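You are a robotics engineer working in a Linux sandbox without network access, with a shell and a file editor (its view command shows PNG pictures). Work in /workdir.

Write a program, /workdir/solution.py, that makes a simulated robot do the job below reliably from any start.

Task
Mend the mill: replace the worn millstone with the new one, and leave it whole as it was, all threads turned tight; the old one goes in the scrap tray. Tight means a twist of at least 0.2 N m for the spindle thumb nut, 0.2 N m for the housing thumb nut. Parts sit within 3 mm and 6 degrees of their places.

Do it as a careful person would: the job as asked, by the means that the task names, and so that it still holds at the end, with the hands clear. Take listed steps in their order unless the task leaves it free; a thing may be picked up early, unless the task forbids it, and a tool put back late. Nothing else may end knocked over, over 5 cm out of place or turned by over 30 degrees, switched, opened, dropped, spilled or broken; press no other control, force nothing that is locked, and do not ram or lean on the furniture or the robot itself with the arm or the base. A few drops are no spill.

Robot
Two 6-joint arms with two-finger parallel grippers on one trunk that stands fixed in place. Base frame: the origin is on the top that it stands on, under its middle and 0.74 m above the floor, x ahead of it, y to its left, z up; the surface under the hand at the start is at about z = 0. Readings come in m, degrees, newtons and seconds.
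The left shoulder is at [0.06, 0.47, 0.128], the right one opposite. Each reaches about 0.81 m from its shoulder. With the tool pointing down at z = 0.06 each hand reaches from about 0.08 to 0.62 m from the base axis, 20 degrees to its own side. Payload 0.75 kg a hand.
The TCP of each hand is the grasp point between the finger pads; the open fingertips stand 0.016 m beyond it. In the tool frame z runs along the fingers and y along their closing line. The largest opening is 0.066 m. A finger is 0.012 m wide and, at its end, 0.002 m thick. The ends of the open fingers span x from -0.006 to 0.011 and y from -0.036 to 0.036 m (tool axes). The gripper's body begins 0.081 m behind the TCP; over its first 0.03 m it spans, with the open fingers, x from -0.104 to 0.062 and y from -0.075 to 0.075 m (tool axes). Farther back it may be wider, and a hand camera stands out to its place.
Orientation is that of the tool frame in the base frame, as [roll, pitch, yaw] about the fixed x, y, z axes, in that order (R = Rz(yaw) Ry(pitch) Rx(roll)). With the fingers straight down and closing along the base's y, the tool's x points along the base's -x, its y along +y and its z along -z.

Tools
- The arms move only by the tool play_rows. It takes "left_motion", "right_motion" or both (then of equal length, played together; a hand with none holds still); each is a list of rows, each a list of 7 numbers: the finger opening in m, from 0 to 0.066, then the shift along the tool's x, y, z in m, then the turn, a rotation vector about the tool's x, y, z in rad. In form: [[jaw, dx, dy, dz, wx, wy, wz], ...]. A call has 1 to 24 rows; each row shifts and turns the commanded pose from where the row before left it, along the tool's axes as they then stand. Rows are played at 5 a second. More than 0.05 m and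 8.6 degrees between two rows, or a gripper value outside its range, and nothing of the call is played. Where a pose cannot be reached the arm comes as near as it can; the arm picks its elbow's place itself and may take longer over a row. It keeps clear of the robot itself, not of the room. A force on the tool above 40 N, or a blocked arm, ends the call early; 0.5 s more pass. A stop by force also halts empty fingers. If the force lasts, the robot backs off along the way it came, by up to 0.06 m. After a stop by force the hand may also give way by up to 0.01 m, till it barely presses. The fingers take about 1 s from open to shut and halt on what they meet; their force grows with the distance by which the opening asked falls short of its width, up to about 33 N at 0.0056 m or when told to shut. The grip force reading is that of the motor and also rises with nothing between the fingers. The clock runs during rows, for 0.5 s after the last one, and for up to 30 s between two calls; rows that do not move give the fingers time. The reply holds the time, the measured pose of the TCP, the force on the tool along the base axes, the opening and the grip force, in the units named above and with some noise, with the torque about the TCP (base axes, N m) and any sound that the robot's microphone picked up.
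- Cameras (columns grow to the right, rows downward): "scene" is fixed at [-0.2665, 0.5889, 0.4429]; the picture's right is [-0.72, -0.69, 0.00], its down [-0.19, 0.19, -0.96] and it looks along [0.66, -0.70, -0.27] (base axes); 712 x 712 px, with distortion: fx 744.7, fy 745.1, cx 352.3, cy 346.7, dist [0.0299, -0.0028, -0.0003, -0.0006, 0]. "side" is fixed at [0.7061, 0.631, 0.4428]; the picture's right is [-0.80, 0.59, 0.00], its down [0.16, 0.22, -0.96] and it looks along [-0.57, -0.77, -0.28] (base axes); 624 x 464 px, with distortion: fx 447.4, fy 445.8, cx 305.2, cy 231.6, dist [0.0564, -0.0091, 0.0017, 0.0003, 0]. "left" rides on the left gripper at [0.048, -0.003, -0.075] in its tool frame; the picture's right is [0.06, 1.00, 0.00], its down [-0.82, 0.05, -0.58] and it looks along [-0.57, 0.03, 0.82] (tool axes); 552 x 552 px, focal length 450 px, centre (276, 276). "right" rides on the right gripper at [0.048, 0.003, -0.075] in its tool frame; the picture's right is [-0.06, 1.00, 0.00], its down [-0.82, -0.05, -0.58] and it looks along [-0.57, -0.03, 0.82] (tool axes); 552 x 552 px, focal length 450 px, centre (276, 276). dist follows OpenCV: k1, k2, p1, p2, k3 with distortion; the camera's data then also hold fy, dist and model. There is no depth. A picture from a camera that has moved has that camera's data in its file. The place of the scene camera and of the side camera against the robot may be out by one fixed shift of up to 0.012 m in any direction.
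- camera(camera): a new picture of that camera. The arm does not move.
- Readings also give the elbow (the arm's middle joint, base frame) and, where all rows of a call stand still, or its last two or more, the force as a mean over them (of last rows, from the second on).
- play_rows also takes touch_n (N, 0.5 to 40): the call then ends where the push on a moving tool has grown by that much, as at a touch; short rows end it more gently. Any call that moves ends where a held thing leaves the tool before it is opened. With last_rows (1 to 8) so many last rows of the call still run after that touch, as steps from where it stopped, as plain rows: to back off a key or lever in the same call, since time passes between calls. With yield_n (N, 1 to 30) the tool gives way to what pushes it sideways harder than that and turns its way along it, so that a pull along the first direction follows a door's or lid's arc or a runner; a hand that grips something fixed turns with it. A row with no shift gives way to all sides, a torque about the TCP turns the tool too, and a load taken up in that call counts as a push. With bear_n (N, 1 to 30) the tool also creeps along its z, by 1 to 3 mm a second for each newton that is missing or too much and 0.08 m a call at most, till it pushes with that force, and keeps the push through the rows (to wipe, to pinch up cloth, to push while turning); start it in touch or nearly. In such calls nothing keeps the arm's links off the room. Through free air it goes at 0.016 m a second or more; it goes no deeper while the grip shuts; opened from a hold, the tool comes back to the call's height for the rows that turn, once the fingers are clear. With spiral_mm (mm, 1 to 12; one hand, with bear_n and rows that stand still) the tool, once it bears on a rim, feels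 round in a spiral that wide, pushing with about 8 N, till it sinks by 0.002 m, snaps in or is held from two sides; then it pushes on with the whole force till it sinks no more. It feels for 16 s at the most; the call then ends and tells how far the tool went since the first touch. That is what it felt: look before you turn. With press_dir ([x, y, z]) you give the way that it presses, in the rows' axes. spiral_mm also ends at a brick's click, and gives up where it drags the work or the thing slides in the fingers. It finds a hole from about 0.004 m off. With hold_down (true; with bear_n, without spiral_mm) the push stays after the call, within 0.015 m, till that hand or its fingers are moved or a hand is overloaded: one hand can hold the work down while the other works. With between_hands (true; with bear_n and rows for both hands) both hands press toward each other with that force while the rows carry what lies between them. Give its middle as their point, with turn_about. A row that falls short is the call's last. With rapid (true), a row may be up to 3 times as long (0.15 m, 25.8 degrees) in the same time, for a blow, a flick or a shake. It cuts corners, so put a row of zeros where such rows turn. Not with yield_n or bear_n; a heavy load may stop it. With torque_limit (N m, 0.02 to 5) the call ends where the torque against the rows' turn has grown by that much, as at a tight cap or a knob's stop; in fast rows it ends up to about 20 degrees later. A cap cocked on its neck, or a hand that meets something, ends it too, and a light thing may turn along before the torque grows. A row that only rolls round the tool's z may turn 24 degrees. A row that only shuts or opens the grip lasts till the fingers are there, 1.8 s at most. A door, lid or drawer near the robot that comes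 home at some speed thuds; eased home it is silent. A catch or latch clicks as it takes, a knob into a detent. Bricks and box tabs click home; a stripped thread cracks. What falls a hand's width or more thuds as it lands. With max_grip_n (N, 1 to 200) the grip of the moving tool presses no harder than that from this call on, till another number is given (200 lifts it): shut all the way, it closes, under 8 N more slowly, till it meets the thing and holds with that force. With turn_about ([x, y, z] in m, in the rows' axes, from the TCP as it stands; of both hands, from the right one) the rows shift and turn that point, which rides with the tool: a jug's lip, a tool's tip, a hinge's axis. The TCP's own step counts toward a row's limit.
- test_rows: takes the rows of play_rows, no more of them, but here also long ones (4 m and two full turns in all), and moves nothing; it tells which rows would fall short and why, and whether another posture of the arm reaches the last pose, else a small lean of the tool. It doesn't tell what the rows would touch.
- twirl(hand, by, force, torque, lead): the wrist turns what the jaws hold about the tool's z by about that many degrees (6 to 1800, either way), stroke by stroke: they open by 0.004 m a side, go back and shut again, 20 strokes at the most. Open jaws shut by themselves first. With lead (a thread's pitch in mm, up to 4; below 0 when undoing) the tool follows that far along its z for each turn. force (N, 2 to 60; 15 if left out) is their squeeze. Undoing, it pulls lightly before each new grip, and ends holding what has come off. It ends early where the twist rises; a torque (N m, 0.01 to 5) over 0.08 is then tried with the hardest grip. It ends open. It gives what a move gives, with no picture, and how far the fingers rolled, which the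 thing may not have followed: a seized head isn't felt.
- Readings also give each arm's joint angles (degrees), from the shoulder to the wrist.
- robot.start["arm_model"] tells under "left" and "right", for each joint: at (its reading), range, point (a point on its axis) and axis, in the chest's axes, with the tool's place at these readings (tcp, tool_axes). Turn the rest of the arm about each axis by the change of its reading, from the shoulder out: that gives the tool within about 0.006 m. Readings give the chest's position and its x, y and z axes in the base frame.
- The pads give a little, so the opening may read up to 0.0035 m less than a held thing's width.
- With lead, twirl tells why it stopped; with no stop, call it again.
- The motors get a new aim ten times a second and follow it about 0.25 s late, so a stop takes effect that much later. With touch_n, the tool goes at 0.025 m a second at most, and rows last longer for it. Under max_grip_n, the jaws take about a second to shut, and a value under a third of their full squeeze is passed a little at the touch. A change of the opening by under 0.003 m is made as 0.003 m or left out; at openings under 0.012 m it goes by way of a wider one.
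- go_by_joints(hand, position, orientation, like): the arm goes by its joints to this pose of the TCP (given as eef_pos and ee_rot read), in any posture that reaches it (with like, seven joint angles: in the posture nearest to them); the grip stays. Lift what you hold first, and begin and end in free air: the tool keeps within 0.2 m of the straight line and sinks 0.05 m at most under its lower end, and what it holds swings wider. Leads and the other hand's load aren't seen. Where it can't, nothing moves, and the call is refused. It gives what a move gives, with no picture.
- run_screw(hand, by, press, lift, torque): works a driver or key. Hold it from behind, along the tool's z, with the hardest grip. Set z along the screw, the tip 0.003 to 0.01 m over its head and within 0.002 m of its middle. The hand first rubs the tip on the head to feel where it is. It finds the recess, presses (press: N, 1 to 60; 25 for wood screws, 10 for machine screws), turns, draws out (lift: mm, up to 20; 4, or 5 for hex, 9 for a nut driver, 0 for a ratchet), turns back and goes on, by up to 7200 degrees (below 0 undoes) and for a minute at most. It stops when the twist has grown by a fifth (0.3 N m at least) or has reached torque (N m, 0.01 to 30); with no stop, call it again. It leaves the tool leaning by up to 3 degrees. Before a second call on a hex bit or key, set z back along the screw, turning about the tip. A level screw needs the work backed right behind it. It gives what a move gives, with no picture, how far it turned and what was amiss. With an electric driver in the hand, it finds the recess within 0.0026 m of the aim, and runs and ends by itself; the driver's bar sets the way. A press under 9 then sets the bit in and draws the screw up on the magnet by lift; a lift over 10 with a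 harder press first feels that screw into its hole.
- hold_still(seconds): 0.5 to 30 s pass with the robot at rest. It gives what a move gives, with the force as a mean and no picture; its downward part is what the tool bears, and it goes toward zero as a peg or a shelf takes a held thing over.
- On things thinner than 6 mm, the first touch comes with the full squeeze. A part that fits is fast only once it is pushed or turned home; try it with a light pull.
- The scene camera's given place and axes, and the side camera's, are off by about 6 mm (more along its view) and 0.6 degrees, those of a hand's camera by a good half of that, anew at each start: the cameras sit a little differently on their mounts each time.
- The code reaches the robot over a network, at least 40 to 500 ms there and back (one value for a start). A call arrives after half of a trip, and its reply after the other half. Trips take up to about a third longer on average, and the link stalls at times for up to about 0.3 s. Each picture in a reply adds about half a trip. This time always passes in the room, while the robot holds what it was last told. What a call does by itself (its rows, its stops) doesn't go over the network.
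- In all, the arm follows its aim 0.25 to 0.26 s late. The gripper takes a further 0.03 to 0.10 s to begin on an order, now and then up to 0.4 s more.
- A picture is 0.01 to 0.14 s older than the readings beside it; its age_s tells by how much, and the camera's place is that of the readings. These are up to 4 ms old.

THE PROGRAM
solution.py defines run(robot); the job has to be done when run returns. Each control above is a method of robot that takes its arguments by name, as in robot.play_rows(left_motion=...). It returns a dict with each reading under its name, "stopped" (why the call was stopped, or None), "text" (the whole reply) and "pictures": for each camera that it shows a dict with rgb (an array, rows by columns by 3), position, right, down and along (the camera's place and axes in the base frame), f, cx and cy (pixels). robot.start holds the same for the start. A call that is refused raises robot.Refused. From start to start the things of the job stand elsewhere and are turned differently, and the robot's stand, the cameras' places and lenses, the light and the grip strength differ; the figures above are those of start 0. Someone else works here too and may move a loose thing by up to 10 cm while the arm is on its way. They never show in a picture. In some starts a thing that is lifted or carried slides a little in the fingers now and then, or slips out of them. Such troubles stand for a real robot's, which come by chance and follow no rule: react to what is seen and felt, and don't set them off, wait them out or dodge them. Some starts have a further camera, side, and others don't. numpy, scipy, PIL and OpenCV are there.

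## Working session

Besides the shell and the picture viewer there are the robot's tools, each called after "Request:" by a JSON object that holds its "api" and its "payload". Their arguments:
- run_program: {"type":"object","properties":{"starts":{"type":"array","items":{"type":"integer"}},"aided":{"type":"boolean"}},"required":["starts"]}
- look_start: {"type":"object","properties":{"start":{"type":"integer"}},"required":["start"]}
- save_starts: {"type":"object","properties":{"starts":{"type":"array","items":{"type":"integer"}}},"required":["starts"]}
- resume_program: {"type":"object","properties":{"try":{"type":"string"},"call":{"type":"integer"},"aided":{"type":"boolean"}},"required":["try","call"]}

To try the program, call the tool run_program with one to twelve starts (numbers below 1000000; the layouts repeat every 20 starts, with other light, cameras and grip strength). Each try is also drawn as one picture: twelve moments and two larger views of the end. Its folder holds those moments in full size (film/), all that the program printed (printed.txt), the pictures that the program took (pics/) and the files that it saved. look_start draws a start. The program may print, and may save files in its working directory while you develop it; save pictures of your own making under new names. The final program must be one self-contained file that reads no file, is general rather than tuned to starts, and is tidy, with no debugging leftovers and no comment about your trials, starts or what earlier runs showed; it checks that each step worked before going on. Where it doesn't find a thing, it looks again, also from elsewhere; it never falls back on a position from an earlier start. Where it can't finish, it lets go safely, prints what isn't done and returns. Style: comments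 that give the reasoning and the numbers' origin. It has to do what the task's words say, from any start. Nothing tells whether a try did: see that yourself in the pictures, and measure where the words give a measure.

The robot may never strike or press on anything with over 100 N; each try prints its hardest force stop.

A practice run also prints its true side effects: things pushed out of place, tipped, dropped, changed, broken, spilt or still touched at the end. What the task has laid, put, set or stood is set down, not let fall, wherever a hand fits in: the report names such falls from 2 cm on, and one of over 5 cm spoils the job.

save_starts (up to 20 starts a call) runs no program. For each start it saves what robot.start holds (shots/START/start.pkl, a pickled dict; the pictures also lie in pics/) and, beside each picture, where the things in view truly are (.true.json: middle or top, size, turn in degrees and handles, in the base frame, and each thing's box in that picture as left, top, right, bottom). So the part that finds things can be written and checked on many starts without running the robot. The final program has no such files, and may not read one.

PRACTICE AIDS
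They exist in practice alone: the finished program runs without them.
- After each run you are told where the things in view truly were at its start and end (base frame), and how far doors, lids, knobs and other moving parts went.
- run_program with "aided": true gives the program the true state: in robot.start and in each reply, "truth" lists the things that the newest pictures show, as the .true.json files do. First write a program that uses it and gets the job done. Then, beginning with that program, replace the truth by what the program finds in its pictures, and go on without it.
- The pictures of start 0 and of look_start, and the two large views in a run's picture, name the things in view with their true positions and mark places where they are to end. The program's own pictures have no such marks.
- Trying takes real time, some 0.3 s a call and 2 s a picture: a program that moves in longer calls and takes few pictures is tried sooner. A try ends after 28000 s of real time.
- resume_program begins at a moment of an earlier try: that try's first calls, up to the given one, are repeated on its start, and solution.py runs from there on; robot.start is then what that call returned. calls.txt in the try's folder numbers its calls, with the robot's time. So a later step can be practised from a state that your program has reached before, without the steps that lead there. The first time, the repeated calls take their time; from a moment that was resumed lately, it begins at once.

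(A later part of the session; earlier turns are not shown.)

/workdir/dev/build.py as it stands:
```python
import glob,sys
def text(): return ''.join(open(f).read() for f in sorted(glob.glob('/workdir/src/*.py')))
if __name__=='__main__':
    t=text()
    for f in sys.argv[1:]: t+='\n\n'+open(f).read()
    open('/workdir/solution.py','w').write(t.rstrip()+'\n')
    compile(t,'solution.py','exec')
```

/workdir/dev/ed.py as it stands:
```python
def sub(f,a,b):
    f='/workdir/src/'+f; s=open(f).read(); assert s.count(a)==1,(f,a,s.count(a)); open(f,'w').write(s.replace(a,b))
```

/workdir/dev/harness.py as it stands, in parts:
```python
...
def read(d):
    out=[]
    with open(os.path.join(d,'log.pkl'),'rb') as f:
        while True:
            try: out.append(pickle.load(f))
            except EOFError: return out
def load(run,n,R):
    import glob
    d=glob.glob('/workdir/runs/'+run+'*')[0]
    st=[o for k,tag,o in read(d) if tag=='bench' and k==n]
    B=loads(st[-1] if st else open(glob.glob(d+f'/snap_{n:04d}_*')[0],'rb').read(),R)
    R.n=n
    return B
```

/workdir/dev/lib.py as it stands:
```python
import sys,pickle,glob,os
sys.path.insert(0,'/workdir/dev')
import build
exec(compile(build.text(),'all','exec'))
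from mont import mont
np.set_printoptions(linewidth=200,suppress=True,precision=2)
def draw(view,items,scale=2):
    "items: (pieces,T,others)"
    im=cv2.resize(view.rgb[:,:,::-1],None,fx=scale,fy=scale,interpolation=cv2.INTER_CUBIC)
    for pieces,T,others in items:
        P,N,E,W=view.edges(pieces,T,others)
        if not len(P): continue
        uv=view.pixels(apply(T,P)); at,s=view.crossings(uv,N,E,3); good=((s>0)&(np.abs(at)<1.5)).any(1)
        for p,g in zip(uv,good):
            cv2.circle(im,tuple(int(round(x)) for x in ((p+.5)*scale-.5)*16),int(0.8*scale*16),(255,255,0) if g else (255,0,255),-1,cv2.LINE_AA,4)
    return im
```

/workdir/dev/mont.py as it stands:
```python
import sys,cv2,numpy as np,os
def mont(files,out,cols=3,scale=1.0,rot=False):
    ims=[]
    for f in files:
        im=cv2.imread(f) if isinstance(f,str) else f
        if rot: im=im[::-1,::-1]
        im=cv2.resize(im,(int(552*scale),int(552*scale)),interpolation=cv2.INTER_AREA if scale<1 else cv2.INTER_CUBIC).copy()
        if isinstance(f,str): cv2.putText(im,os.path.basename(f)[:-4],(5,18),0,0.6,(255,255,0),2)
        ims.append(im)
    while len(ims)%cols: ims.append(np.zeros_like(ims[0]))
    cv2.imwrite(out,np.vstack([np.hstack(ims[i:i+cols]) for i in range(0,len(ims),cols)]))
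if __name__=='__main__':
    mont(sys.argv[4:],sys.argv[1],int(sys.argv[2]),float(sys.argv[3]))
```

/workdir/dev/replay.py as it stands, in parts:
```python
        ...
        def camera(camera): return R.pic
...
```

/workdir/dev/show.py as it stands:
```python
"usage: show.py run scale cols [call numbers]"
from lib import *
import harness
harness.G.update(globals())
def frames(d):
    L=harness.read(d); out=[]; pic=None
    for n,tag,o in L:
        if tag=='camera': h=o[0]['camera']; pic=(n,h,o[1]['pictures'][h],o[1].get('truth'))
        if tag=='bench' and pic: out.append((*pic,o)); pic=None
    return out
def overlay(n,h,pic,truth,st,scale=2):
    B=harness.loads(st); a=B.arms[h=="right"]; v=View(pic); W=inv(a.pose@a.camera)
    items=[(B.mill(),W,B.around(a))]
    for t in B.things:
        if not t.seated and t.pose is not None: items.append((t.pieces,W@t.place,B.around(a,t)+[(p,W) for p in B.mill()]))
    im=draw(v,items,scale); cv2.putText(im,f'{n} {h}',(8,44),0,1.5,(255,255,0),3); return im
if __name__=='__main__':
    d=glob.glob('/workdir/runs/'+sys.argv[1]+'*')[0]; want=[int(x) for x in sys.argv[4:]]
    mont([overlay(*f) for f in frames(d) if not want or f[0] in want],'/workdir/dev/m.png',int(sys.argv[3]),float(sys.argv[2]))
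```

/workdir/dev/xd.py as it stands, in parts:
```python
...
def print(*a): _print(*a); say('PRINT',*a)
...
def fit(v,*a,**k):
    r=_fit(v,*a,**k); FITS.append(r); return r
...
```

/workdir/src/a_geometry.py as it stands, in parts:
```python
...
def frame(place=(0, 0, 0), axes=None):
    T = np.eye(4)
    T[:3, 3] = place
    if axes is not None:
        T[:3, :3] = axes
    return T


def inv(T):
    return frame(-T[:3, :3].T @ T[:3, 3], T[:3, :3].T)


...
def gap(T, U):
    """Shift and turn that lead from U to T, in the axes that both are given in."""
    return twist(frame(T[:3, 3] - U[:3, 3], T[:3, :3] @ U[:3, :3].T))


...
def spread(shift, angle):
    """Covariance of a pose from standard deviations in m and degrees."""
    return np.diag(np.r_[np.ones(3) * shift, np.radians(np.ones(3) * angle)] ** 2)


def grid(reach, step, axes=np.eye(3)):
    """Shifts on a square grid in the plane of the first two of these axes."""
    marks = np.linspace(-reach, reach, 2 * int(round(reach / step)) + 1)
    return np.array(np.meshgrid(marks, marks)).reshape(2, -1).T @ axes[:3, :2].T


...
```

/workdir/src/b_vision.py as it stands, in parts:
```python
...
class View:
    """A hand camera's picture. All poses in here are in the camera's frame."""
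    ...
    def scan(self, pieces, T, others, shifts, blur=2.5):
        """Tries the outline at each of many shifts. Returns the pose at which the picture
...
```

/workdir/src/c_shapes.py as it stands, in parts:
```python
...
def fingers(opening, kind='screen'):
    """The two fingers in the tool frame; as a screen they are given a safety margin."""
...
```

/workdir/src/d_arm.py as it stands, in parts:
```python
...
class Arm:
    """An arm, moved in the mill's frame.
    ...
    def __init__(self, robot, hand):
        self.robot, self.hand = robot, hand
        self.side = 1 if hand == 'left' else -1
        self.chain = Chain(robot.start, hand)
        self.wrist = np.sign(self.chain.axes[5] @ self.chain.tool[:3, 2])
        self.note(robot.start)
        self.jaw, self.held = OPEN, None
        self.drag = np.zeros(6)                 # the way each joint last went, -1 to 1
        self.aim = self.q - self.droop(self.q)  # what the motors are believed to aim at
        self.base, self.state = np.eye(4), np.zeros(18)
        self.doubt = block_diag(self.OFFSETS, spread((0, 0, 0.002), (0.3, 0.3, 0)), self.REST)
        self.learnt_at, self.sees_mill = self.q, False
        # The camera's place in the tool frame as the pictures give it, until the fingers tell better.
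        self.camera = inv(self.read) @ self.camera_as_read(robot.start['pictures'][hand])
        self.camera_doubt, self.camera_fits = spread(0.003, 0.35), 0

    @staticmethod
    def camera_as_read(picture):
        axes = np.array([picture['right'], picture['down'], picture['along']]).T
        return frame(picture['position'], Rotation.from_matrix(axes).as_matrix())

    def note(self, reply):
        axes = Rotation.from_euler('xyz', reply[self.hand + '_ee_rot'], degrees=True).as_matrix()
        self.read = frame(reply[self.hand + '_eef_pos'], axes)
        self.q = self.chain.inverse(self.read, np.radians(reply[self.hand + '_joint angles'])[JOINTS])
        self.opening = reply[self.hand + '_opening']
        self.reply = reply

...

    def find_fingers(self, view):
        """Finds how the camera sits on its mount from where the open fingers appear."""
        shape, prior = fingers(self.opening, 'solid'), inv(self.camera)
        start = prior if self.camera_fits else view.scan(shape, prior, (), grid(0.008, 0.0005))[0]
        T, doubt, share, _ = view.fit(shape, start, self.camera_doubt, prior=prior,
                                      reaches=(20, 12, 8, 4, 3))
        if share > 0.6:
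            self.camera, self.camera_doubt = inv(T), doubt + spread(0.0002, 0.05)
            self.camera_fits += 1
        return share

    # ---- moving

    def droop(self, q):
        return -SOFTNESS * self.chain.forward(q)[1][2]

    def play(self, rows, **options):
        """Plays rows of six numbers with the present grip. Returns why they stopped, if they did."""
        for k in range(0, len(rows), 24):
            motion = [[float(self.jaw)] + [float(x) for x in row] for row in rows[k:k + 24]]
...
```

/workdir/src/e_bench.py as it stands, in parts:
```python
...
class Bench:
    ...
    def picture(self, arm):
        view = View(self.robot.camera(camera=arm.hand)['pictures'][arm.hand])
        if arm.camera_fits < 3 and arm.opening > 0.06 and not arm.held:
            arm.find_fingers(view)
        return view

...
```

View /workdir/dev/m.png

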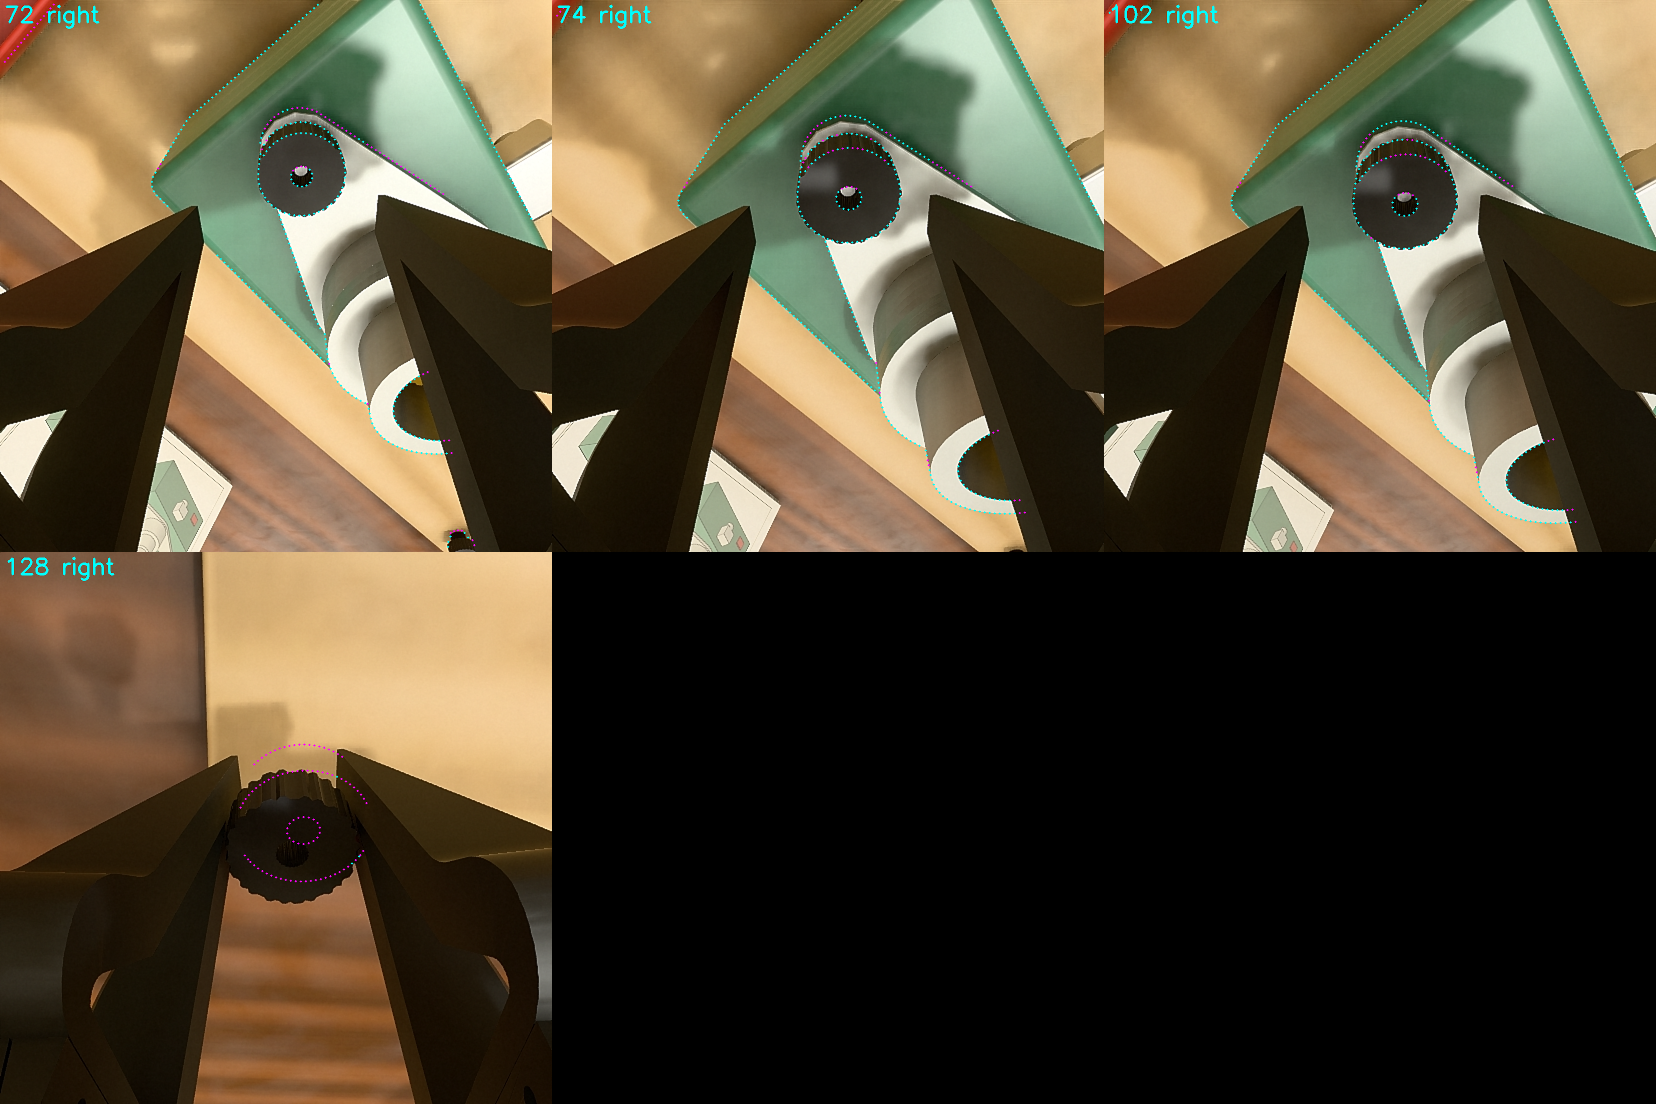

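```bash
cd /workdir/dev && cat > t20.py <<'E'
from lib import *
import harness,multiprocessing
cv2.setNumThreads(1)
def pics(d,maxn=40):
    out=[]; 
    with open(d+'/log.pkl','rb') as f:
        while True:
            try: n,tag,o=pickle.load(f)
            except EOFError: break
            if n>maxn: break
            if tag=='start': start=o
            if tag=='camera': out.append((n,o[0]['camera'],o[1]))
    return start,out
def one(d):
    start,P=pics(d); 
    class R: pass
    R.start=start; txt=[]
    for h in('left','right'):
        a=Arm(R,h); c0=a.camera.copy(); s=''
        for n,hh,r in P:
            if hh==h and r[h+'_opening']>0.06 and a.camera_fits<3:
                a.note(r); v=View(r['pictures'][h]); sh=a.find_fingers(v); e=gap(a.camera,c0)
                s+=f' | {n} {sh:.2f} {np.round(e[:3]*1e3,1)}'
        txt.append(f'{os.path.basename(d)} {h[0]} {s} {np.round(np.degrees(e[3:]),1)}')
    return '\n'.join(txt)
if __name__=='__main__':
    runs=sorted(d for x in sys.argv[1:] for d in glob.glob('/workdir/runs/'+x+'*'))
    with multiprocessing.Pool(2) as P:
        for r in P.imap(one,runs): print(r,flush=True)
E
OMP_NUM_THREADS=1 python3 t20.py 011_ 012_
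```

```text
multiprocessing.pool.RemoteTraceback: 
"""
Traceback (most recent call last):
  File "/workdir/dev/t20.py", line 21, in one
    if hh==h and r[h+'_opening']>0.06 and a.camera_fits<3:
                 ~^^^^^^^^^^^^^^
KeyError: 'left_opening'
"""

The above exception was the direct cause of the following exception:

Traceback (most recent call last):
  File "/workdir/dev/t20.py", line 29, in <module>
    for r in P.imap(one,runs): print(r,flush=True)
             ~~~~~~^^^^^^^^^^
KeyError: 'left_opening'
```

```bash
cd /workdir/dev && python3 - <<'E'
s=open('t20.py').read()
s=s.replace("if tag=='start': start=o","if tag=='start': start=o; last=dict(o)\n            if tag=='play_rows': last.update(o[1])")
s=s.replace("out.append((n,o[0]['camera'],o[1]))","out.append((n,o[0]['camera'],{**last,'pictures':o[1]['pictures']}))")
open('t20.py','w').write(s)
E
OMP_NUM_THREADS=1 python3 t20.py 011_ 012_
```

```text
011_start40 l  | 2 0.99 [0.  0.7 3.3] | 4 0.91 [0.1 0.7 3.3] | 6 0.99 [0.  0.8 3.2] [-0.1  0.2  0.2]
011_start40 r  | 11 0.97 [-3.1  1.7  1.6] | 13 0.86 [-3.   1.8  1.7] | 15 0.99 [-3.   1.8  1.6] [-0.1 -0.   0.1]
011_start41 l  | 2 0.93 [ 0.1 -0.9  1.3] | 4 0.90 [ 0.1 -0.9  1.2] | 6 0.98 [ 0.  -0.9  1.2] [0.1 0.3 0. ]
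011_start41 r  | 11 0.80 [ 1.2 -1.6 -4.1] | 13 0.81 [ 1.1 -1.4 -4.4] | 15 0.95 [ 1.  -1.1 -4.8] [-0.1 -0.   0.4]
011_start43 l  | 2 0.99 [-1.1  0.3  2.1] | 4 0.88 [-1.1  0.2  2. ] | 6 0.84 [-1.1  0.2  2. ] [ 0.1  0.3 -0.4]
011_start43 r  | 13 0.95 [-2.  -1.7 -1. ] | 15 0.78 [-2.  -1.7 -1.1] | 17 0.91 [-2.  -1.6 -1. ] [ 0.3 -0.   0. ]
011_start44 l  | 3 0.98 [-4.3  1.7  1.4] | 5 0.84 [-4.4  1.6  1.3] | 7 0.94 [-4.3  1.6  1.3] [-0.3  0.2  0. ]
011_start44 r  | 12 0.97 [-0.5  3.3  0.9] | 14 0.81 [-0.5  3.3  0.8] | 16 0.99 [-0.5  3.2  0.7] [-0.1  0.1 -0.1]
011_start45 l  | 2 0.93 [ 4.1  2.7 -4.5] | 4 0.87 [ 4.   2.7 -4.6] | 6 0.95 [ 4.   2.6 -4.6] [-0.1  0.3  0.1]
011_start45 r  | 11 0.96 [-2.7 -1.6  2. ] | 13 0.92 [-2.7 -1.5  1.9] | 15 0.93 [-2.7 -1.5  1.9] [0.2 0.3 0.2]
011_start46 l  | 2 0.99 [-1.7  1.   4.5] | 4 0.93 [-1.8  0.9  4.5] | 6 0.99 [-1.8  0.8  4.5] [-0.3  0.2 -0.4]
011_start46 r  | 11 0.95 [-7.2  1.6  1.1] | 13 0.90 [-7.1  1.6  1.1] | 15 0.96 [-7.1  1.6  1.1] [-0.3 -0.4  0. ]
011_start47 l  | 2 0.99 [ 2.7 -0.4 -0.6] | 4 0.89 [ 2.7 -0.5 -0.7] | 6 0.96 [ 2.7 -0.3 -0.8] [0.2 0.2 0.2]
011_start47 r  | 11 0.96 [ 0.5 -3.5  3.2] | 13 0.92 [ 0.5 -3.4  3.2] | 15 0.93 [ 0.5 -3.4  3.2] [-0.   0.1  0.1]
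011_start48 l  | 2 0.98 [-0.7 -1.2  0.6] | 4 0.88 [-0.7 -1.3  0.7] | 6 0.96 [-0.7 -1.3  0.7] [ 0.2 -0.1 -0. ]
011_start48 r  | 11 0.98 [1.5 0.2 3.3] | 13 0.90 [1.6 0.2 3.2] | 15 0.96 [1.5 0.2 3.2] [ 0.1  0.2 -0. ]
011_start50 l  | 2 0.96 [1.2 0.8 0.4] | 4 0.86 [1.2 0.7 0.2] | 6 0.99 [1.1 0.7 0.2] [ 0.   0.5 -0.1]
011_start50 r  | 11 0.96 [-2.8  3.4  2. ] | 13 0.83 [-2.7  3.4  2. ] | 15 0.98 [-2.8  3.4  1.9] [-0.1  0.   0. ]
011_start51 l  | 2 0.92 [0.2 0.4 3.5] | 4 0.93 [0.1 0.4 3.3] | 6 1.00 [0.1 0.5 3.3] [-0.   0.3  0.3]
011_start51 r  | 11 1.00 [-1.1 -1.8  4.1] | 13 0.96 [-1.2 -1.8  4. ] | 15 0.98 [-1.2 -1.8  4. ] [-0.3  0.4  0.3]
011_start52 l  | 2 0.94 [ 0.2 -0.8 -3.3] | 4 0.87 [ 0.2 -0.9 -3.4] | 6 0.97 [ 0.2 -0.9 -3.4] [ 0.3  0.3 -0.3]
011_start52 r  | 11 0.96 [ 0.2 -3.7 -0.8] | 13 0.84 [ 0.2 -3.6 -0.9] | 15 0.98 [ 0.1 -3.7 -1. ] [0.1 0.4 0. ]
011_start53 l  | 2 0.94 [ 2.2 -0.4  0. ] | 4 0.92 [ 2.2 -0.5 -0.1] | 6 0.99 [ 2.1 -0.3 -0.1] [-0.1  0.2  0.1]
011_start53 r  | 11 0.90 [-3.   3.1 -0.3] | 13 0.89 [-3.   3.3 -0.2] | 15 0.93 [-3.   3.4 -0.1] [-0.3  0.1  0.5]
012_start54 l  | 2 0.96 [2.5 1.9 2. ] | 4 0.88 [2.5 1.8 1.9] | 6 0.98 [2.5 1.8 1.9] [ 0.3  0.3 -0.1]
012_start54 r  | 11 0.98 [0.1 3.  2.1] | 13 0.93 [0.  3.2 2.1] | 15 0.97 [0.  3.1 2. ] [-0.1  0.2  0.1]
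012_start55 l  | 3 0.96 [ 1.9  0.5 -2.8] | 5 0.87 [ 1.8  0.6 -3. ] | 7 0.93 [ 1.8  0.6 -3. ] [0.4 0.2 0.1]
012_start55 r  | 12 0.78 [ 2.6 -5.5  3. ] | 14 0.77 [ 2.6 -5.4  2.9] | 16 0.78 [ 2.6 -5.4  3. ] [0.3 0.3 0. ]
012_start56 l  | 2 0.98 [-2.   1.5  4. ] | 4 0.90 [-2.   1.4  4.2] | 6 0.98 [-2.   1.3  4.1] [-0.2  0.  -0.2]
012_start56 r  | 11 0.94 [-1.3 -1.4  1.1] | 13 0.96 [-1.2 -1.4  1. ] | 15 0.99 [-1.2 -1.4  1. ] [ 0.2 -0.1  0.1]
012_start57 l  | 2 0.98 [ 0.1 -3.5  3. ] | 4 0.89 [ 0.1 -3.6  3. ] | 6 0.98 [ 0.1 -3.6  2.9] [ 0.1  0.4 -0. ]
012_start57 r  | 11 0.94 [ 1.7  1.1 -0.2] | 13 0.88 [ 1.7  1.1 -0.4] | 15 0.97 [ 1.6  1.  -0.5] [-0.4  0.4  0.1]
012_start58 l  | 2 0.92 [ 0.2  0.5 -2.2] | 4 0.89 [ 0.2  0.4 -2.2] | 6 0.97 [ 0.2  0.3 -2.2] [ 0. -0. -0.]
012_start58 r  | 11 0.97 [-1.1  2.5  0.1] | 13 0.90 [-1.1  2.5  0.1] | 15 0.95 [-1.   2.5  0.1] [-0.  -0.1  0.1]
012_start59 l  | 2 0.99 [1.  4.2 0.4] | 4 0.90 [0.9 4.2 0.2] | 6 0.99 [0.9 4.2 0.2] [ 0.   0.5 -0.1]
012_start59 r  | 11 0.97 [-4.2 -2.8  1.8] | 13 0.89 [-4.2 -2.8  1.8] | 15 0.98 [-4.2 -2.9  1.7] [-0.   0.1 -0. ]
012_start60 l  | 2 0.95 [ 2.6 -0.1 -4.2] | 4 0.86 [ 2.5 -0.1 -4.4] | 6 0.94 [ 2.6 -0.1 -4.3] [ 0.3  0.3 -0.1]
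012_start60 r  | 11 1.00 [ 3.2 -0.8 -0.6] | 13 0.89 [ 3.2 -0.8 -0.7] | 15 0.98 [ 3.1 -0.7 -0.8] [0.  0.4 0.3]
012_start61 l  | 2 0.95 [2.7 0.8 2.7] | 4 0.90 [2.6 0.7 2.6] | 6 0.99 [2.7 0.7 2.6] [ 0.2  0.3 -0.1]
012_start61 r  | 11 0.95 [-0.1 -1.3  1.1] | 13 0.90 [-0.1 -1.3  1. ] | 15 0.98 [-0.2 -1.3  0.9] [-0.2  0.5  0.2]
012_start62 l  | 2 1.00 [ 2.6  2.8 -1.1] | 4 0.86 [ 2.5  2.7 -1.2] | 6 0.99 [ 2.5  2.6 -1.3] [-0.   0.4 -0.4]
012_start62 r  | 11 0.97 [1.4 0.4 0.1] | 13 0.84 [1.4 0.4 0.1] | 15 0.99 [1.4 0.4 0. ] [-0.1  0.2  0.2]
012_start63 l  | 2 0.99 [-3.6 -1.8  4.8] | 4 0.87 [-3.7 -1.9  4.7] | 6 0.99 [-3.6 -1.9  4.8] [0.1 0.4 0. ]
012_start63 r  | 11 0.64 [-5.9 -1.8  0.6] | 13 0.60 [-5.9 -1.8  0.6] | 15 0.63 [-5.9 -1.8  0.6] | 17 0.62 [-5.9 -1.8  0.7] [-0.1  0.   0. ]
012_start64 l  | 2 0.99 [-1.8  1.5  3.7] | 4 0.84 [-1.9  1.4  3.6] | 6 0.98 [-1.8  1.3  3.7] [-0.1  0.1 -0.3]
012_start64 r  | 11 0.95 [-0.4 -1.7 -0.2] | 13 0.89 [-0.4 -1.6 -0.2] | 15 0.96 [-0.4 -1.6 -0.3] [0.  0.3 0.1]
012_start65 l  | 2 0.97 [-3.7  4.4  3.4] | 4 0.96 [-3.7  4.4  3.4] | 6 1.00 [-3.8  4.4  3.5] [-0.5  0.2  0.3]
012_start65 r  | 11 0.72 [ 4.7 -2.7  1. ] | 13 0.78 [ 4.5 -2.7  0.7] | 15 0.78 [ 4.5 -2.7  0.6] [-0.   0.5  0.1]
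```

```bash
cd /workdir/dev && python3 - <<'E'
from ed import sub
sub('d_arm.py',"""        self.camera = inv(self.read) @ self.camera_as_read(robot.start['pictures'][hand])
        self.camera_doubt, self.camera_fits = spread(0.003, 0.35), 0
""","""        self.camera = self.mount = inv(self.read) @ self.camera_as_read(robot.start['pictures'][hand])
        self.camera_share = 0.6
""")
s=open('/workdir/src/d_arm.py').read()
a=s.index('    def find_fingers'); b=s.index('    # ---- moving')
s=s[:a]+'''    def find_fingers(self, view):
        """Finds how the camera sits on its mount, which is some 3 mm out each way, from where the open
        fingers appear. Their long edges also fit fairly well at wrong depths, so all are tried."""
        shape, prior = fingers(self.opening, 'solid'), inv(self.mount)
        starts = [view.scan(shape, frame((0, 0, depth)) @ prior, (), grid(0.01, 0.0005))[0]
                  for depth in np.linspace(-0.01, 0.01, 11)]
        T, _, share, _ = max((view.fit(shape, start, spread(0.003, 0.35), prior=prior, reaches=(20, 12, 8, 4, 3))
                              for start in starts), key=lambda fit: fit[2])
        if share > self.camera_share:
            self.camera, self.camera_share = inv(T), share

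'''+s[b:]
open('/workdir/src/d_arm.py','w').write(s)
sub('e_bench.py',"if arm.camera_fits < 3 and arm.opening > 0.06 and not arm.held:","if arm.camera_share < 0.92 and arm.opening > 0.06 and not arm.held:")
s=open('t20.py').read()
s=s.replace("and a.camera_fits<3:","and n<19:").replace("sh=a.find_fingers(v);","a.camera_share=0; t0=time.time(); a.find_fingers(v); sh=a.camera_share;").replace("import harness,","import time,harness,").replace("{np.round(np.degrees(e[3:]),1)}","{np.round(np.degrees(e[3:]),1)} {time.time()-t0:.1f}s")
open('t20.py','w').write(s)
E
sed -i 's/a.camera_fits/round(a.camera_share,2)/' xd.py; OMP_NUM_THREADS=1 python3 t20.py 011_ 012_ | cut -c5-170
```

```text
start40 l  | 2 0.99 [0.  0.7 3.3] | 4 0.91 [0.1 0.8 3.3] | 6 0.99 [-0.   0.8  3.1] | 8 0.94 [-0.   0.6  3.1] [-0.2  0.2  0.2] 0.3s
start40 r  | 11 0.97 [-3.1  1.7  1.6] | 13 0.86 [-2.9  1.9  1.7] | 15 0.99 [-3.1  1.7  1.5] | 17 0.99 [-3.   1.7  1.6] [-0.1 -0.  -0. ] 0.3s
start41 l  | 2 0.93 [ 0.1 -0.9  1.3] | 4 0.90 [ 0.1 -0.9  1.3] | 6 0.98 [ 0.1 -0.8  1.2] | 8 0.97 [ 0.1 -0.9  1.3] [0.  0.3 0. ] 0.3s
start41 r  | 11 0.93 [ 1.  -1.2 -4.9] | 13 0.86 [ 1.1 -1.1 -4.8] | 15 0.95 [ 1.  -1.2 -5.1] | 17 0.94 [ 1.1 -1.1 -4.9] [-0.1 -0.   0.4] 0.3s
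start43 l  | 2 0.99 [-1.1  0.3  2.1] | 4 0.88 [-0.9  0.1  2. ] | 6 0.85 [-0.9  0.2  2.1] | 8 1.00 [-0.9  0.2  2. ] | 10 0.96 [-1.   0.4  2.1] [ 0.2  0.2 -0.3] 0.3s
start43 r  | 13 0.95 [-2.  -1.7 -1. ] | 15 0.78 [-2.  -1.9 -1.1] | 17 0.91 [-2.  -1.8 -1. ] [ 0.3 -0.1 -0. ] 0.3s
start44 l  | 3 0.98 [-4.3  1.7  1.3] | 5 0.84 [-4.3  1.5  1.2] | 7 0.96 [-4.3  1.7  1.5] | 9 0.93 [-4.1  1.6  1.9] [-0.1 -0.  -0.1] 0.3s
start44 r  | 12 0.97 [-0.5  3.3  0.9] | 14 0.81 [-0.4  3.4  0.8] | 16 1.00 [-0.5  3.6  0.9] | 18 0.92 [-0.5  3.5  0.7] [-0.   0.  -0.1] 0.3s
start45 l  | 2 0.93 [ 4.1  2.7 -4.5] | 4 0.87 [ 4.1  2.4 -4.6] | 6 0.95 [ 4.1  2.6 -4.2] | 8 0.88 [ 4.1  2.5 -3.9] [-0.   0.1  0. ] 0.3s
start45 r  | 11 0.96 [-2.7 -1.6  2. ] | 13 0.91 [-2.4 -1.6  2. ] | 15 0.94 [-2.6 -1.8  1.9] | 17 0.96 [-2.6 -1.5  2.1] [0.2 0.2 0.2] 0.3s
start46 l  | 2 0.99 [-1.7  1.   4.5] | 4 0.92 [-1.8  1.1  4.3] | 6 0.99 [-1.8  1.   4.5] | 8 0.97 [-1.6  1.1  4.7] [-0.2  0.1 -0.3] 0.3s
start46 r  | 11 0.95 [-7.2  1.6  1.1] | 13 0.89 [-7.1  1.7  1.2] | 15 0.95 [-7.2  1.6  1. ] | 17 0.95 [-7.3  1.8  1.1] [-0.1 -0.2  0. ] 0.3s
start47 l  | 2 0.99 [ 2.7 -0.4 -0.6] | 4 0.89 [ 2.8 -0.5 -0.8] | 6 0.96 [ 2.9 -0.1 -0.3] | 8 0.92 [ 2.9 -0.5 -0.2] [0.2 0.  0.1] 0.3s
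start47 r  | 11 0.96 [ 0.5 -3.5  3.2] | 13 0.92 [ 0.5 -3.3  3.3] | 15 0.97 [ 0.5 -3.6  3.1] | 17 0.96 [ 0.6 -3.4  3.6] [-0.1 -0.1  0.2] 0.3s
start48 l  | 2 0.98 [-0.7 -1.2  0.6] | 4 0.89 [-0.6 -1.7  0.8] | 6 0.97 [-0.6 -1.4  0.9] | 8 0.95 [-0.7 -1.8  1. ] [ 0.  -0.1 -0.2] 0.3s
start48 r  | 11 0.98 [1.5 0.2 3.3] | 13 0.88 [1.7 0.2 3.3] | 15 0.96 [1.6 0.2 3.2] | 17 0.93 [1.7 0.6 3.4] [0.2 0.1 0.2] 0.3s
start50 l  | 2 0.96 [1.2 0.8 0.4] | 4 0.86 [1.4 0.5 0.3] | 6 0.99 [1.3 0.7 0.5] | 8 0.94 [1.3 0.7 0.5] [ 0.1  0.3 -0.1] 0.3s
start50 r  | 11 0.96 [-2.8  3.4  2. ] | 13 0.83 [-2.7  3.4  2. ] | 15 0.97 [-2.8  3.3  1.8] | 17 0.96 [-2.7  3.4  2. ] [-0. -0.  0.] 0.3s
start51 l  | 2 0.92 [0.2 0.4 3.5] | 4 0.93 [0.3 0.1 3.4] | 6 1.00 [0.1 0.5 3.2] | 8 0.95 [0.2 0.1 3.3] [-0.1  0.1  0.1] 0.3s
start51 r  | 11 1.00 [-1.1 -1.8  4.1] | 13 0.95 [-1.1 -1.8  4.2] | 15 0.98 [-1.  -1.6  4.2] | 17 0.98 [-1.1 -1.7  4.3] [-0.2  0.3  0.3] 0.3s
start52 l  | 2 0.94 [ 0.2 -0.8 -3.3] | 4 0.86 [ 0.4 -1.  -3.2] | 6 0.96 [ 0.3 -0.8 -3.3] | 8 0.92 [ 0.3 -1.1 -3.2] [ 0.2  0.2 -0.3] 0.3s
start52 r  | 11 0.96 [ 0.2 -3.7 -0.8] | 13 0.84 [ 0.4 -3.6 -0.8] | 15 0.98 [ 0.2 -3.8 -1. ] | 17 0.96 [ 0.4 -3.5 -0.7] [0.2 0.2 0.1] 0.3s
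start53 l  | 2 0.94 [ 2.2 -0.4  0. ] | 4 0.90 [ 2.3 -0.3 -0.2] | 6 0.99 [ 2.1 -0.1 -0.1] | 8 0.93 [ 2.2 -0.4 -0.1] [-0.1  0.2  0. ] 0.3s
start53 r  | 11 0.90 [-3.   3.1 -0.3] | 13 0.83 [-2.9  2.9 -0.6] | 15 0.93 [-3.   3.1 -0.1] | 17 0.90 [-2.9  3.2 -0.1] [-0.3  0.   0.3] 0.3s
start54 l  | 2 0.96 [2.5 1.9 2. ] | 4 0.89 [2.7 1.6 2. ] | 6 0.98 [2.5 1.8 2.1] | 8 0.94 [2.6 1.6 1.9] [ 0.2  0.2 -0.2] 0.3s
start54 r  | 11 0.98 [0.1 3.  2.1] | 13 0.93 [0.2 3.4 2.1] | 15 0.98 [0. 3. 2.] | 17 0.96 [0.1 3.2 2.2] [-0.   0.1  0.2] 0.3s
start55 l  | 3 0.96 [ 1.9  0.6 -2.8] | 5 0.88 [ 1.9  0.4 -3. ] | 7 0.93 [ 1.9  0.5 -2.8] | 9 0.93 [ 1.8  0.5 -2.9] [0.3 0.2 0.1] 0.3s
start55 r  | 12 0.93 [ 6.3 -2.7 -5.8] | 14 0.86 [ 6.4 -2.8 -5.6] | 16 0.90 [ 6.4 -3.  -5.7] | 18 0.88 [ 6.4 -2.9 -5.3] [0.1 0.2 0.2] 0.3s
start56 l  | 2 0.99 [-2.   1.5  4.1] | 4 0.90 [-2.   1.4  4.2] | 6 0.98 [-2.1  1.5  4. ] | 8 0.98 [-2.1  1.3  4.1] [-0.2  0.  -0.2] 0.3s
start56 r  | 11 0.94 [-1.3 -1.4  1.1] | 13 0.95 [-1.2 -1.4  0.9] | 15 0.99 [-1.2 -1.7  0.9] | 17 0.97 [-1.1 -1.5  1.5] [ 0.1 -0.2 -0. ] 0.3s
start57 l  | 2 0.98 [ 0.1 -3.5  3. ] | 4 0.90 [ 0.2 -3.7  3. ] | 6 0.98 [ 0.2 -3.4  2.9] | 8 0.96 [ 0.2 -3.7  3. ] [ 0.   0.3 -0.1] 0.3s
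start57 r  | 11 0.94 [ 1.7  1.1 -0.2] | 13 0.88 [ 1.9  1.4 -0.3] | 15 0.96 [ 1.7  1.1 -0.2] | 17 0.93 [ 1.7  1.2 -0.4] [-0.3  0.3  0.1] 0.3s
start58 l  | 2 0.92 [ 0.2  0.5 -2.2] | 4 0.90 [ 0.3 -0.1 -2.2] | 6 0.97 [ 0.2  0.3 -2.2] | 8 0.92 [ 0.3  0.2 -1.8] [-0.1 -0.1 -0.1] 0.3s
start58 r  | 11 0.97 [-1.1  2.5  0.1] | 13 0.90 [-1.   2.7  0.1] | 15 0.96 [-1.1  2.3 -0.1] | 17 0.91 [-1.1  2.6 -0.1] [ 0.1 -0.1  0. ] 0.3s
start59 l  | 2 0.99 [1.  4.2 0.4] | 4 0.90 [1.1 4.2 0.3] | 6 1.00 [0.9 4.1 0.4] | 8 0.95 [1.1 3.9 0.5] [-0.   0.3 -0.2] 0.3s
start59 r  | 11 0.97 [-4.2 -2.8  1.8] | 13 0.90 [-4.1 -2.8  1.9] | 15 0.98 [-4.2 -2.9  1.5] | 17 0.98 [-4.2 -2.8  2. ] [-0.   0.1  0. ] 0.3s
start60 l  | 2 0.95 [ 2.6 -0.1 -4.2] | 4 0.85 [ 2.7 -0.3 -4.3] | 6 0.93 [ 2.7 -0.2 -3.9] | 8 0.90 [ 2.7 -0.5 -4.3] [ 0.1  0.2 -0.3] 0.4s
start60 r  | 11 1.00 [ 3.2 -0.8 -0.6] | 13 0.89 [ 3.4 -0.9 -0.5] | 15 0.98 [ 3.2 -0.9 -0.7] | 17 0.95 [ 3.3 -0.7 -0.6] [0.1 0.3 0.3] 0.3s
start61 l  | 2 0.95 [2.7 0.8 2.7] | 4 0.90 [2.8 0.5 2.6] | 6 0.99 [2.7 0.7 2.8] | 8 0.94 [2.7 0.4 2.6] [ 0.1  0.3 -0.3] 0.3s
start61 r  | 11 0.96 [-0.1 -1.4  1.1] | 13 0.90 [ 0.1 -1.2  1.2] | 15 0.98 [-0.  -1.4  1. ] | 17 0.94 [ 0.  -1.4  1.2] [-0.3  0.2  0.1] 0.3s
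start62 l  | 2 1.00 [ 2.6  2.8 -1.1] | 4 0.85 [ 2.6  2.7 -1.3] | 6 1.00 [ 2.6  2.6 -1.1] | 8 0.95 [ 2.7  2.7 -1. ] [ 0.1  0.2 -0.4] 0.3s
start62 r  | 11 0.97 [1.4 0.4 0.1] | 13 0.84 [1.5 0.4 0.1] | 15 0.99 [1.4 0.4 0. ] | 17 0.95 [1.5 0.5 0.2] [-0.   0.1  0.2] 0.3s
start63 l  | 2 0.99 [-3.6 -1.8  4.8] | 4 0.87 [-3.5 -2.1  4.8] | 6 0.99 [-3.5 -1.9  5. ] | 8 0.98 [-3.6 -1.9  4.8] [0.2 0.4 0. ] 0.4s
start63 r  | 11 0.98 [-4.7 -1.8  7. ] | 13 0.91 [-4.6 -1.8  7.1] | 15 0.99 [-4.7 -1.9  6.9] | 17 0.98 [-4.6 -1.7  7.1] [-0.  -0.1  0.1] 0.3s
start64 l  | 2 0.99 [-1.8  1.5  3.7] | 4 0.85 [-1.9  1.5  3.4] | 6 0.98 [-1.8  1.3  3.8] | 8 0.98 [-1.8  1.5  3.6] [-0.   0.1 -0.2] 0.3s
start64 r  | 11 0.95 [-0.4 -1.7 -0.2] | 13 0.89 [-0.2 -1.5 -0.1] | 15 0.96 [-0.4 -1.8 -0.2] | 17 0.95 [-0.3 -1.6  0.1] [0.  0.2 0.1] 0.3s
start65 l  | 2 0.97 [-3.7  4.4  3.4] | 4 0.97 [-3.7  4.3  3.5] | 6 1.00 [-3.8  4.3  3.4] | 8 0.91 [-3.5  4.5  4.3] [-0.2 -0.2  0.3] 0.3s
start65 r  | 11 0.85 [ 8.3 -0.2 -6.8] | 13 0.78 [ 4.6 -2.7  0.9] | 15 0.92 [ 8.3 -0.2 -6.7] | 17 0.87 [ 8.3 -0.2 -6.9] [-0.2  0.3  0.2] 0.3s
```

```bash
cd /workdir/dev && python3 - <<'E'
from ed import sub
sub('d_arm.py',"""        self.camera_share = 0.6
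""","""        self.camera_share = 0.6
        self.find_fingers(View(robot.start['pictures'][hand]))
""")
sub('d_arm.py',"""        \"\"\"Finds how the camera sits on its mount, which is some 3 mm out each way, from where the open
        fingers appear. Their long edges also fit fairly well at wrong depths, so all are tried.\"\"\"""","""        \"\"\"Finds how the camera sits on its mount from where the open fingers appear. It is out most along
        its view, and the fingers' long edges fit fairly well at wrong depths too, so all are tried.\"\"\"""")
sub('d_arm.py',"np.linspace(-0.01, 0.01, 11)]","np.linspace(-0.018, 0.018, 19)]")
sub('d_arm.py',"spread(0.003, 0.35), prior=prior, reaches=(20, 12, 8, 4, 3))","spread(0.004, 0.35), prior=prior, reaches=(12, 8, 4, 3))")
s=open('t20.py').read()
s=s.replace("c0=a.camera.copy(); s=''","c0=a.mount; s=f'{a.camera_share:.2f} {np.round(gap(a.camera,c0)[:3]*1e3,1)}'").replace("n<19","n<15 and s.count('|')<2")
open('t20.py','w').write(s)
E
OMP_NUM_THREADS=1 python3 t20.py 011_ 012_ 010_ 009_| cut -c5-170 | awk '{print}' | python3 -c "
import sys,re
for l in sys.stdin:
    v=[list(map(float,x.split())) for x in re.findall(r'\[([^\]]*)\]',l)[:-1]]; sh=[float(x) for x in re.findall(r'(\d\.\d\d) \[',l)]
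    d=max(abs(a-b) for w in v for a,b in zip(w,v[0]))
    if d>0.5 or sh[0]<0.9: print(l.rstrip())
    print(sh[0],end=' ')
"
```

```text
multiprocessing.pool.RemoteTraceback: 
"""
Traceback (most recent call last):
  File "/workdir/dev/t20.py", line 25, in one
    txt.append(f'{os.path.basename(d)} {h[0]} {s} {np.round(np.degrees(e[3:]),1)} {time.time()-t0:.1f}s')
                                                                       ^
UnboundLocalError: cannot access local variable 'e' where it is not associated with a value
"""

The above exception was the direct cause of the following exception:

Traceback (most recent call last):
  File "/workdir/dev/t20.py", line 30, in <module>
    for r in P.imap(one,runs): print(r,flush=True)
             ~~~~~~^^^^^^^^^^
UnboundLocalError: cannot access local variable 'e' where it is not associated with a value
```

```bash
cd /workdir && awk '/STEP 6/{f=1} f' runs/012_start61/log.txt | cut -c1-200 | head -62
```

```text
[155 377s r697] STEP 6 scrap ['worn stone']
[155 377s r698] choose worn stone right 63 0.3
[156 381s r701] go l [-28. 379. 220.] err [-0.5  0.1 -2.3  0.4  0.6 -0.3] F [-5.8, -0.8, -3.8] 0.0422   
[157 385s r705] go r [  0.   0. 179.] err [ 1.5 -0.8  3.6  0.1  0.2 -0. ] F [-7.5, -15.4, -5.9] 0.066   
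[158 385s r706] look r True 0.91 268 [-0.2 -0.1  0.1 -0.  -0.2  0.2]
[159 387s r708] go r [  0.   0. 149.] err [ 2.4  1.1 -3.8  0.   0.1  0.1] F [8.0, 16.4, 3.3] 0.066   
[160 387s r709] look r True 0.92 377 [0.1 0.  0.2 0.  0.  0. ]
[161 389s r710] go r [  0.   0. 144.] err [ 0.7  2.  -1.3  0.  -0.3 -0.3] F [10.1, 16.1, 2.0] 0.066   
[162 392s r713] go r [  0.   0. 123.] err [-1.1  1.1 -0.   0.2  0.3  0.3] F [7.7, 15.7, 1.4] 0.066 T  
[163 393s r715] grip r 0 0.0552 32.6 [ 1.2 -0.6 -0.7 -0.  -0.  -0. ]
[164 395s r719] go r [  0.   0. 129.] err [-0.9 -0.7  0.7 -0.2  0.2  0.3] F [0.1, 3.3, -3.8] 0.0552 L vs seat [-1.1 -0.8  7. ] 
[165 398s r725] go r [  0.   0. 162.] err [-0.5 -1.3  1.3 -0.1  0.   0.2] F [-5.0, -12.2, -3.8] 0.0552 L vs seat [-0.5 -1.3 40.6] 
[166 398s r727] look r True 0.91 113 [-0.  -0.  -0.2  0.   0.  -0. ] worn stone 0.8 [-1.1 -0.   0.   0.1 -0.4 -0.1] at [ -0.1  -0.4 143.6] tilt [-0.3 -0.3] [([0.315, 0.064, 0.154], -90.0, 0)]
[168 405s r736] go r [-100. -390.   79.] err [ 0.5 -0.2 -0.4 -0.1  0.   0.4] F [-0.5, 1.0, 2.8] 0.0552   
[169 405s r737] look r False 1.0 26 [ 0.   0.  -0.  -0.   0.1 -0. ] worn stone 0.95 [ 0.   0.   0.1 -0.   0.1 -0. ] at [ -99.5 -390.2   58.5] tilt [0.2 0.1] [([0.214, -0.326, 0.069], -113.0, 1)]
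[170 407s r739] go r [-100. -390.   62.] err [ 0.7 -0.9  0.9 -0.1 -0.   0. ] F [1.2, -1.3, 2.4] 0.0552   
[171 411s r745] play_rows {'touch_n': 12} | stopped in row 13 (right hand): the force on the tool changed by as much as was asked; the commanded pose now lies on the row's line, as far along as the to
[171 411s r745] go r [-100. -390.   31.] err [-0.5  0.8  2.2  0.2 -0.1  0.1] F [2.5, 2.5, -1.7] 0.0552 T  stopped in row 13 (right hand): the force on the tool change
[172 412s r748] go r [-100. -390.   31.] err [-0.   0.5  2.4  0.3  0.  -0.2] F [-4.7, -0.2, 13.0] 0.0552 L  
[173 413s r751] grip r 0.066 0.0652 0.1 [-1.7  0.5 -1.5 -0.3  0.4  0.1]
[174 415s r755] go r [-102. -389.   77.] err [-0.6 -2.8  0.7 -0.4  0.5 -1. ] F [0.3, 0.9, -4.7] 0.066   
[175 415s r755] look r False 1.0 30 [ 0.  0. -0. -0.  0. -0.]
[175 415s r755] sight worn stone [-100.7 -389.4   13.2] -23.0 0.76 [([0.213, -0.325, 0.024], -113.0, 0)]
[175 415s r755] PRINT Trouble: the worn stone has to be gripped anew.
[176 416s r757] grip l 0.0542 0.0542 0.1 [ 0.6 -0.1 -0.1 -0.  -0.1  0. ]
[177 418s r758] go l [-28. 379. 263.] err [-2.  -0.  -3.6  0.1  0.7 -0.1] F [-5.0, 0.6, -5.5] 0.0542   
[178 419s r759] grip r 0.066 0.066 0.0 [-0.4  0.   0.5  0.   0.   0. ]
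[179 421s r760] go r [-103. -392.  123.] err [-0.7 -1.4  0.2 -0.2  0.4 -0.3] F [-0.8, 1.8, -3.7] 0.066   
[180 424s r763] go r [ -39. -504.  220.] err [ 0.2  0.1 -1.8 -0.3  0.8  0.1] F [-5.9, 0.4, -4.0] 0.066   
[181 427s r765] go l [-68. 104. 260.] err [-0.   0.9 -0.   0.1 -0.4 -0.1] F [-3.1, 5.3, -4.3] 0.066   
[182 427s r766] look l True 0.91 182 [ 0.3 -0.5 -0.1  0.  -0.1  0. ]
[183 430s r768] go l [-127.  243.  260.] err [-1.9 -0.9  1.6 -0.4 -0.4 -0.2] F [1.7, -5.5, 3.5] 0.066   
[184 430s r769] look l True 0.86 164 [-0.1  0.7  0.4  0.  -0.  -0. ]
[184 430s r769] sight housing [ 31.7 189.3  13.8] -89.4 0.95 [([0.345, 0.255, 0.045], -180.0, 0)]
[184 430s r769] sight spindle nut [-49.8 318.7  14.2] -125.5 0.87 [([0.264, 0.383, 0.023], -71.0, 0)]
[184 430s r769] sight new stone [-136.7  184.6   14.7] -0.0 0.99 [([0.178, 0.249, 0.024], -13.0, 0)]
[184 430s r769] sight scrap tray [  85.1 -251.    14.1] -88.4 0.0 [([0.385, -0.165, 0.028], -90.0, 0)]
[184 430s r770] search scrap tray [  91.  -240.4   14.1  -89.8    0. ] [([0.385, -0.165, 0.028], -90.0, 0)]
[185 433s r773] go l [ -7. 304. 260.] err [-0.3 -0.8 -1.9 -0.1  0.1  0.3] F [-4.4, 1.1, -4.1] 0.066   
[186 433s r774] look l False 0.0 0 [ 0.1 -0.1 -0.1 -0.1  0.   0. ]
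[186 433s r774] sight housing [ 30.7 189.8  13.7] -89.6 0.93 [([0.345, 0.255, 0.045], -180.0, 0)]
[187 435s r776] go l [-28. 379. 258.] err [-2.4  0.7  1.9  0.2 -0.2 -0.1] F [4.7, -2.4, 3.7] 0.066   
[188 439s r779] go r [ -60. -113.  260.] err [-1.   2.   0.7  0.2 -0.4  0.1] F [-3.1, -7.1, -4.7] 0.066   
[189 439s r780] look r True 0.83 164 [-0.1 -0.3  0.1 -0.  -0.1  0.1]
[190 442s r783] go r [-119. -252.  260.] err [-1.1 -0.7  0.4 -0.1  0.3  0. ] F [1.8, 6.5, 3.1] 0.066   
[191 442s r784] look r True 0.88 164 [-0.  -0.1 -0.3 -0.  -0.  -0.1]
[191 442s r784] sight left housing nut [-30.7 383.3  14.5] -111.3 0.84 [([0.285, 0.451, 0.024], -51.0, 0), ([0.444, -0.326, 0.024], -148.0, 0)]
[191 442s r784] sight housing [ 30.9 191.2  14.4] -88.0 0.73 [([0.345, 0.255, 0.045], -180.0, 0)]
[191 442s r784] sight spindle nut [-51.1 317.   14.2] -125.7 0.82 [([0.264, 0.383, 0.023], -71.0, 0)]
[191 442s r784] sight new stone [-136.5  181.1   14.5] -0.1 0.0 [([0.178, 0.249, 0.024], -13.0, 0)]
[191 442s r785] search new stone [-136.1  184.9   14.3   -0.3    0. ] [([0.178, 0.249, 0.024], -13.0, 0)]
[192 445s r787] go r [  -0. -321.  260.] err [ 0.1  1.  -1.3 -0.6  0.1  0.2] F [-5.7, -4.6, -3.6] 0.066   
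[193 445s r788] look r False 0.0 0 [ 0.1  0.1  0.   0.  -0.   0. ]
[193 445s r788] sight right housing nut [ 128.9 -390.4   13.8] 155.1 0.85 [([0.285, 0.451, 0.024], -51.0, 0), ([0.444, -0.326, 0.024], -148.0, 0)]
[193 445s r788] sight scrap tray [  82.5 -238.3   14.1] -89.6 0.38 [([0.385, -0.165, 0.028], -90.0, 0)]
[193 445s r789] search scrap tray [  91.  -240.4   14.1  -89.8    0. ] [([0.385, -0.165, 0.028], -90.0, 0)]
[193 445s r789] choose worn stone right 41 0
[194 449s r793] go r [-101. -389.   89.] err [ 2.   0.5  1.   0.5 -0.2  0.3] F [5.1, 3.1, -0.3] 0.066   
[195 449s r794] look r False 0.0 0 [0. 0. 0. 0. 0. 0.]
[195 449s r794] sight worn stone [-100.8 -389.7   12.8] -23.2 0.42 [([0.213, -0.325, 0.024], -113.0, 0)]
[195 449s r794] PRINT Trouble: the worn stone is not where it was.
[196 451s r795] grip r 0.066 0.066 0.0 [-0.3 -0.3  0.   0.1 -0.1 -0. ]
```

```bash
cd /workdir/dev && sed -i 's/txt.append(f.{os.path.basename(d)} {h\[0\]} {s}.*/txt.append(f"{os.path.basename(d)} {h[0]} {s} [0]")/' t20.py && OMP_NUM_THREADS=1 python3 t20.py 011_ 012_ 010_ 009_| cut -c5-170 | python3 -c "
import sys,re
for l in sys.stdin:
    v=[list(map(float,x.split())) for x in re.findall(r'\[([^\]]*)\]',l)[:-1]]; sh=[float(x) for x in re.findall(r'(\d\.\d\d) \[',l)]
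    d=max(abs(a-b) for w in v for a,b in zip(w,v[0]))
    if d>0.6 or sh[0]<0.88: print();print(l.rstrip())
    print(sh[0],end=' ')
"; grep -h 'tray' ../runs/012_start61/log.txt | head -5 | cut -c1-150; python3 show.py 012_start61 1 3 15 17 175 193 195
```

```text
[6 12s r19] search scrap tray None [([0.385, -0.165, 0.028], -90.0, 0)]
[8 16s r25] search scrap tray None [([0.385, -0.165, 0.028], -90.0, 0)]
[15 30s r54] search scrap tray [  91.  -240.4   14.1  -89.8    0. ] [([0.385, -0.165, 0.028], -90.0, 0)]
[17 33s r59] sight scrap tray [  82.8 -237.8   14.1] -89.8 0.38 [([0.385, -0.165, 0.028], -90.0, 0)]
[17 33s r60] search scrap tray [  91.  -240.4   14.1  -89.8    0. ] [([0.385, -0.165, 0.028], -90.0, 0)]multiprocessing.pool.RemoteTraceback: 
"""
Traceback (most recent call last):
  File "/workdir/dev/t20.py", line 20, in one
    a=Arm(R,h); c0=a.mount; s=f'{a.camera_share:.2f} {np.round(gap(a.camera,c0)[:3]*1e3,1)}'
  File "all", line 487, in __init__
KeyError: 'right'
"""

The above exception was the direct cause of the following exception:

Traceback (most recent call last):
  File "/workdir/dev/t20.py", line 30, in <module>
    for r in P.imap(one,runs): print(r,flush=True)
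             ~~~~~~^^^^^^^^^^
KeyError: 'right'
```

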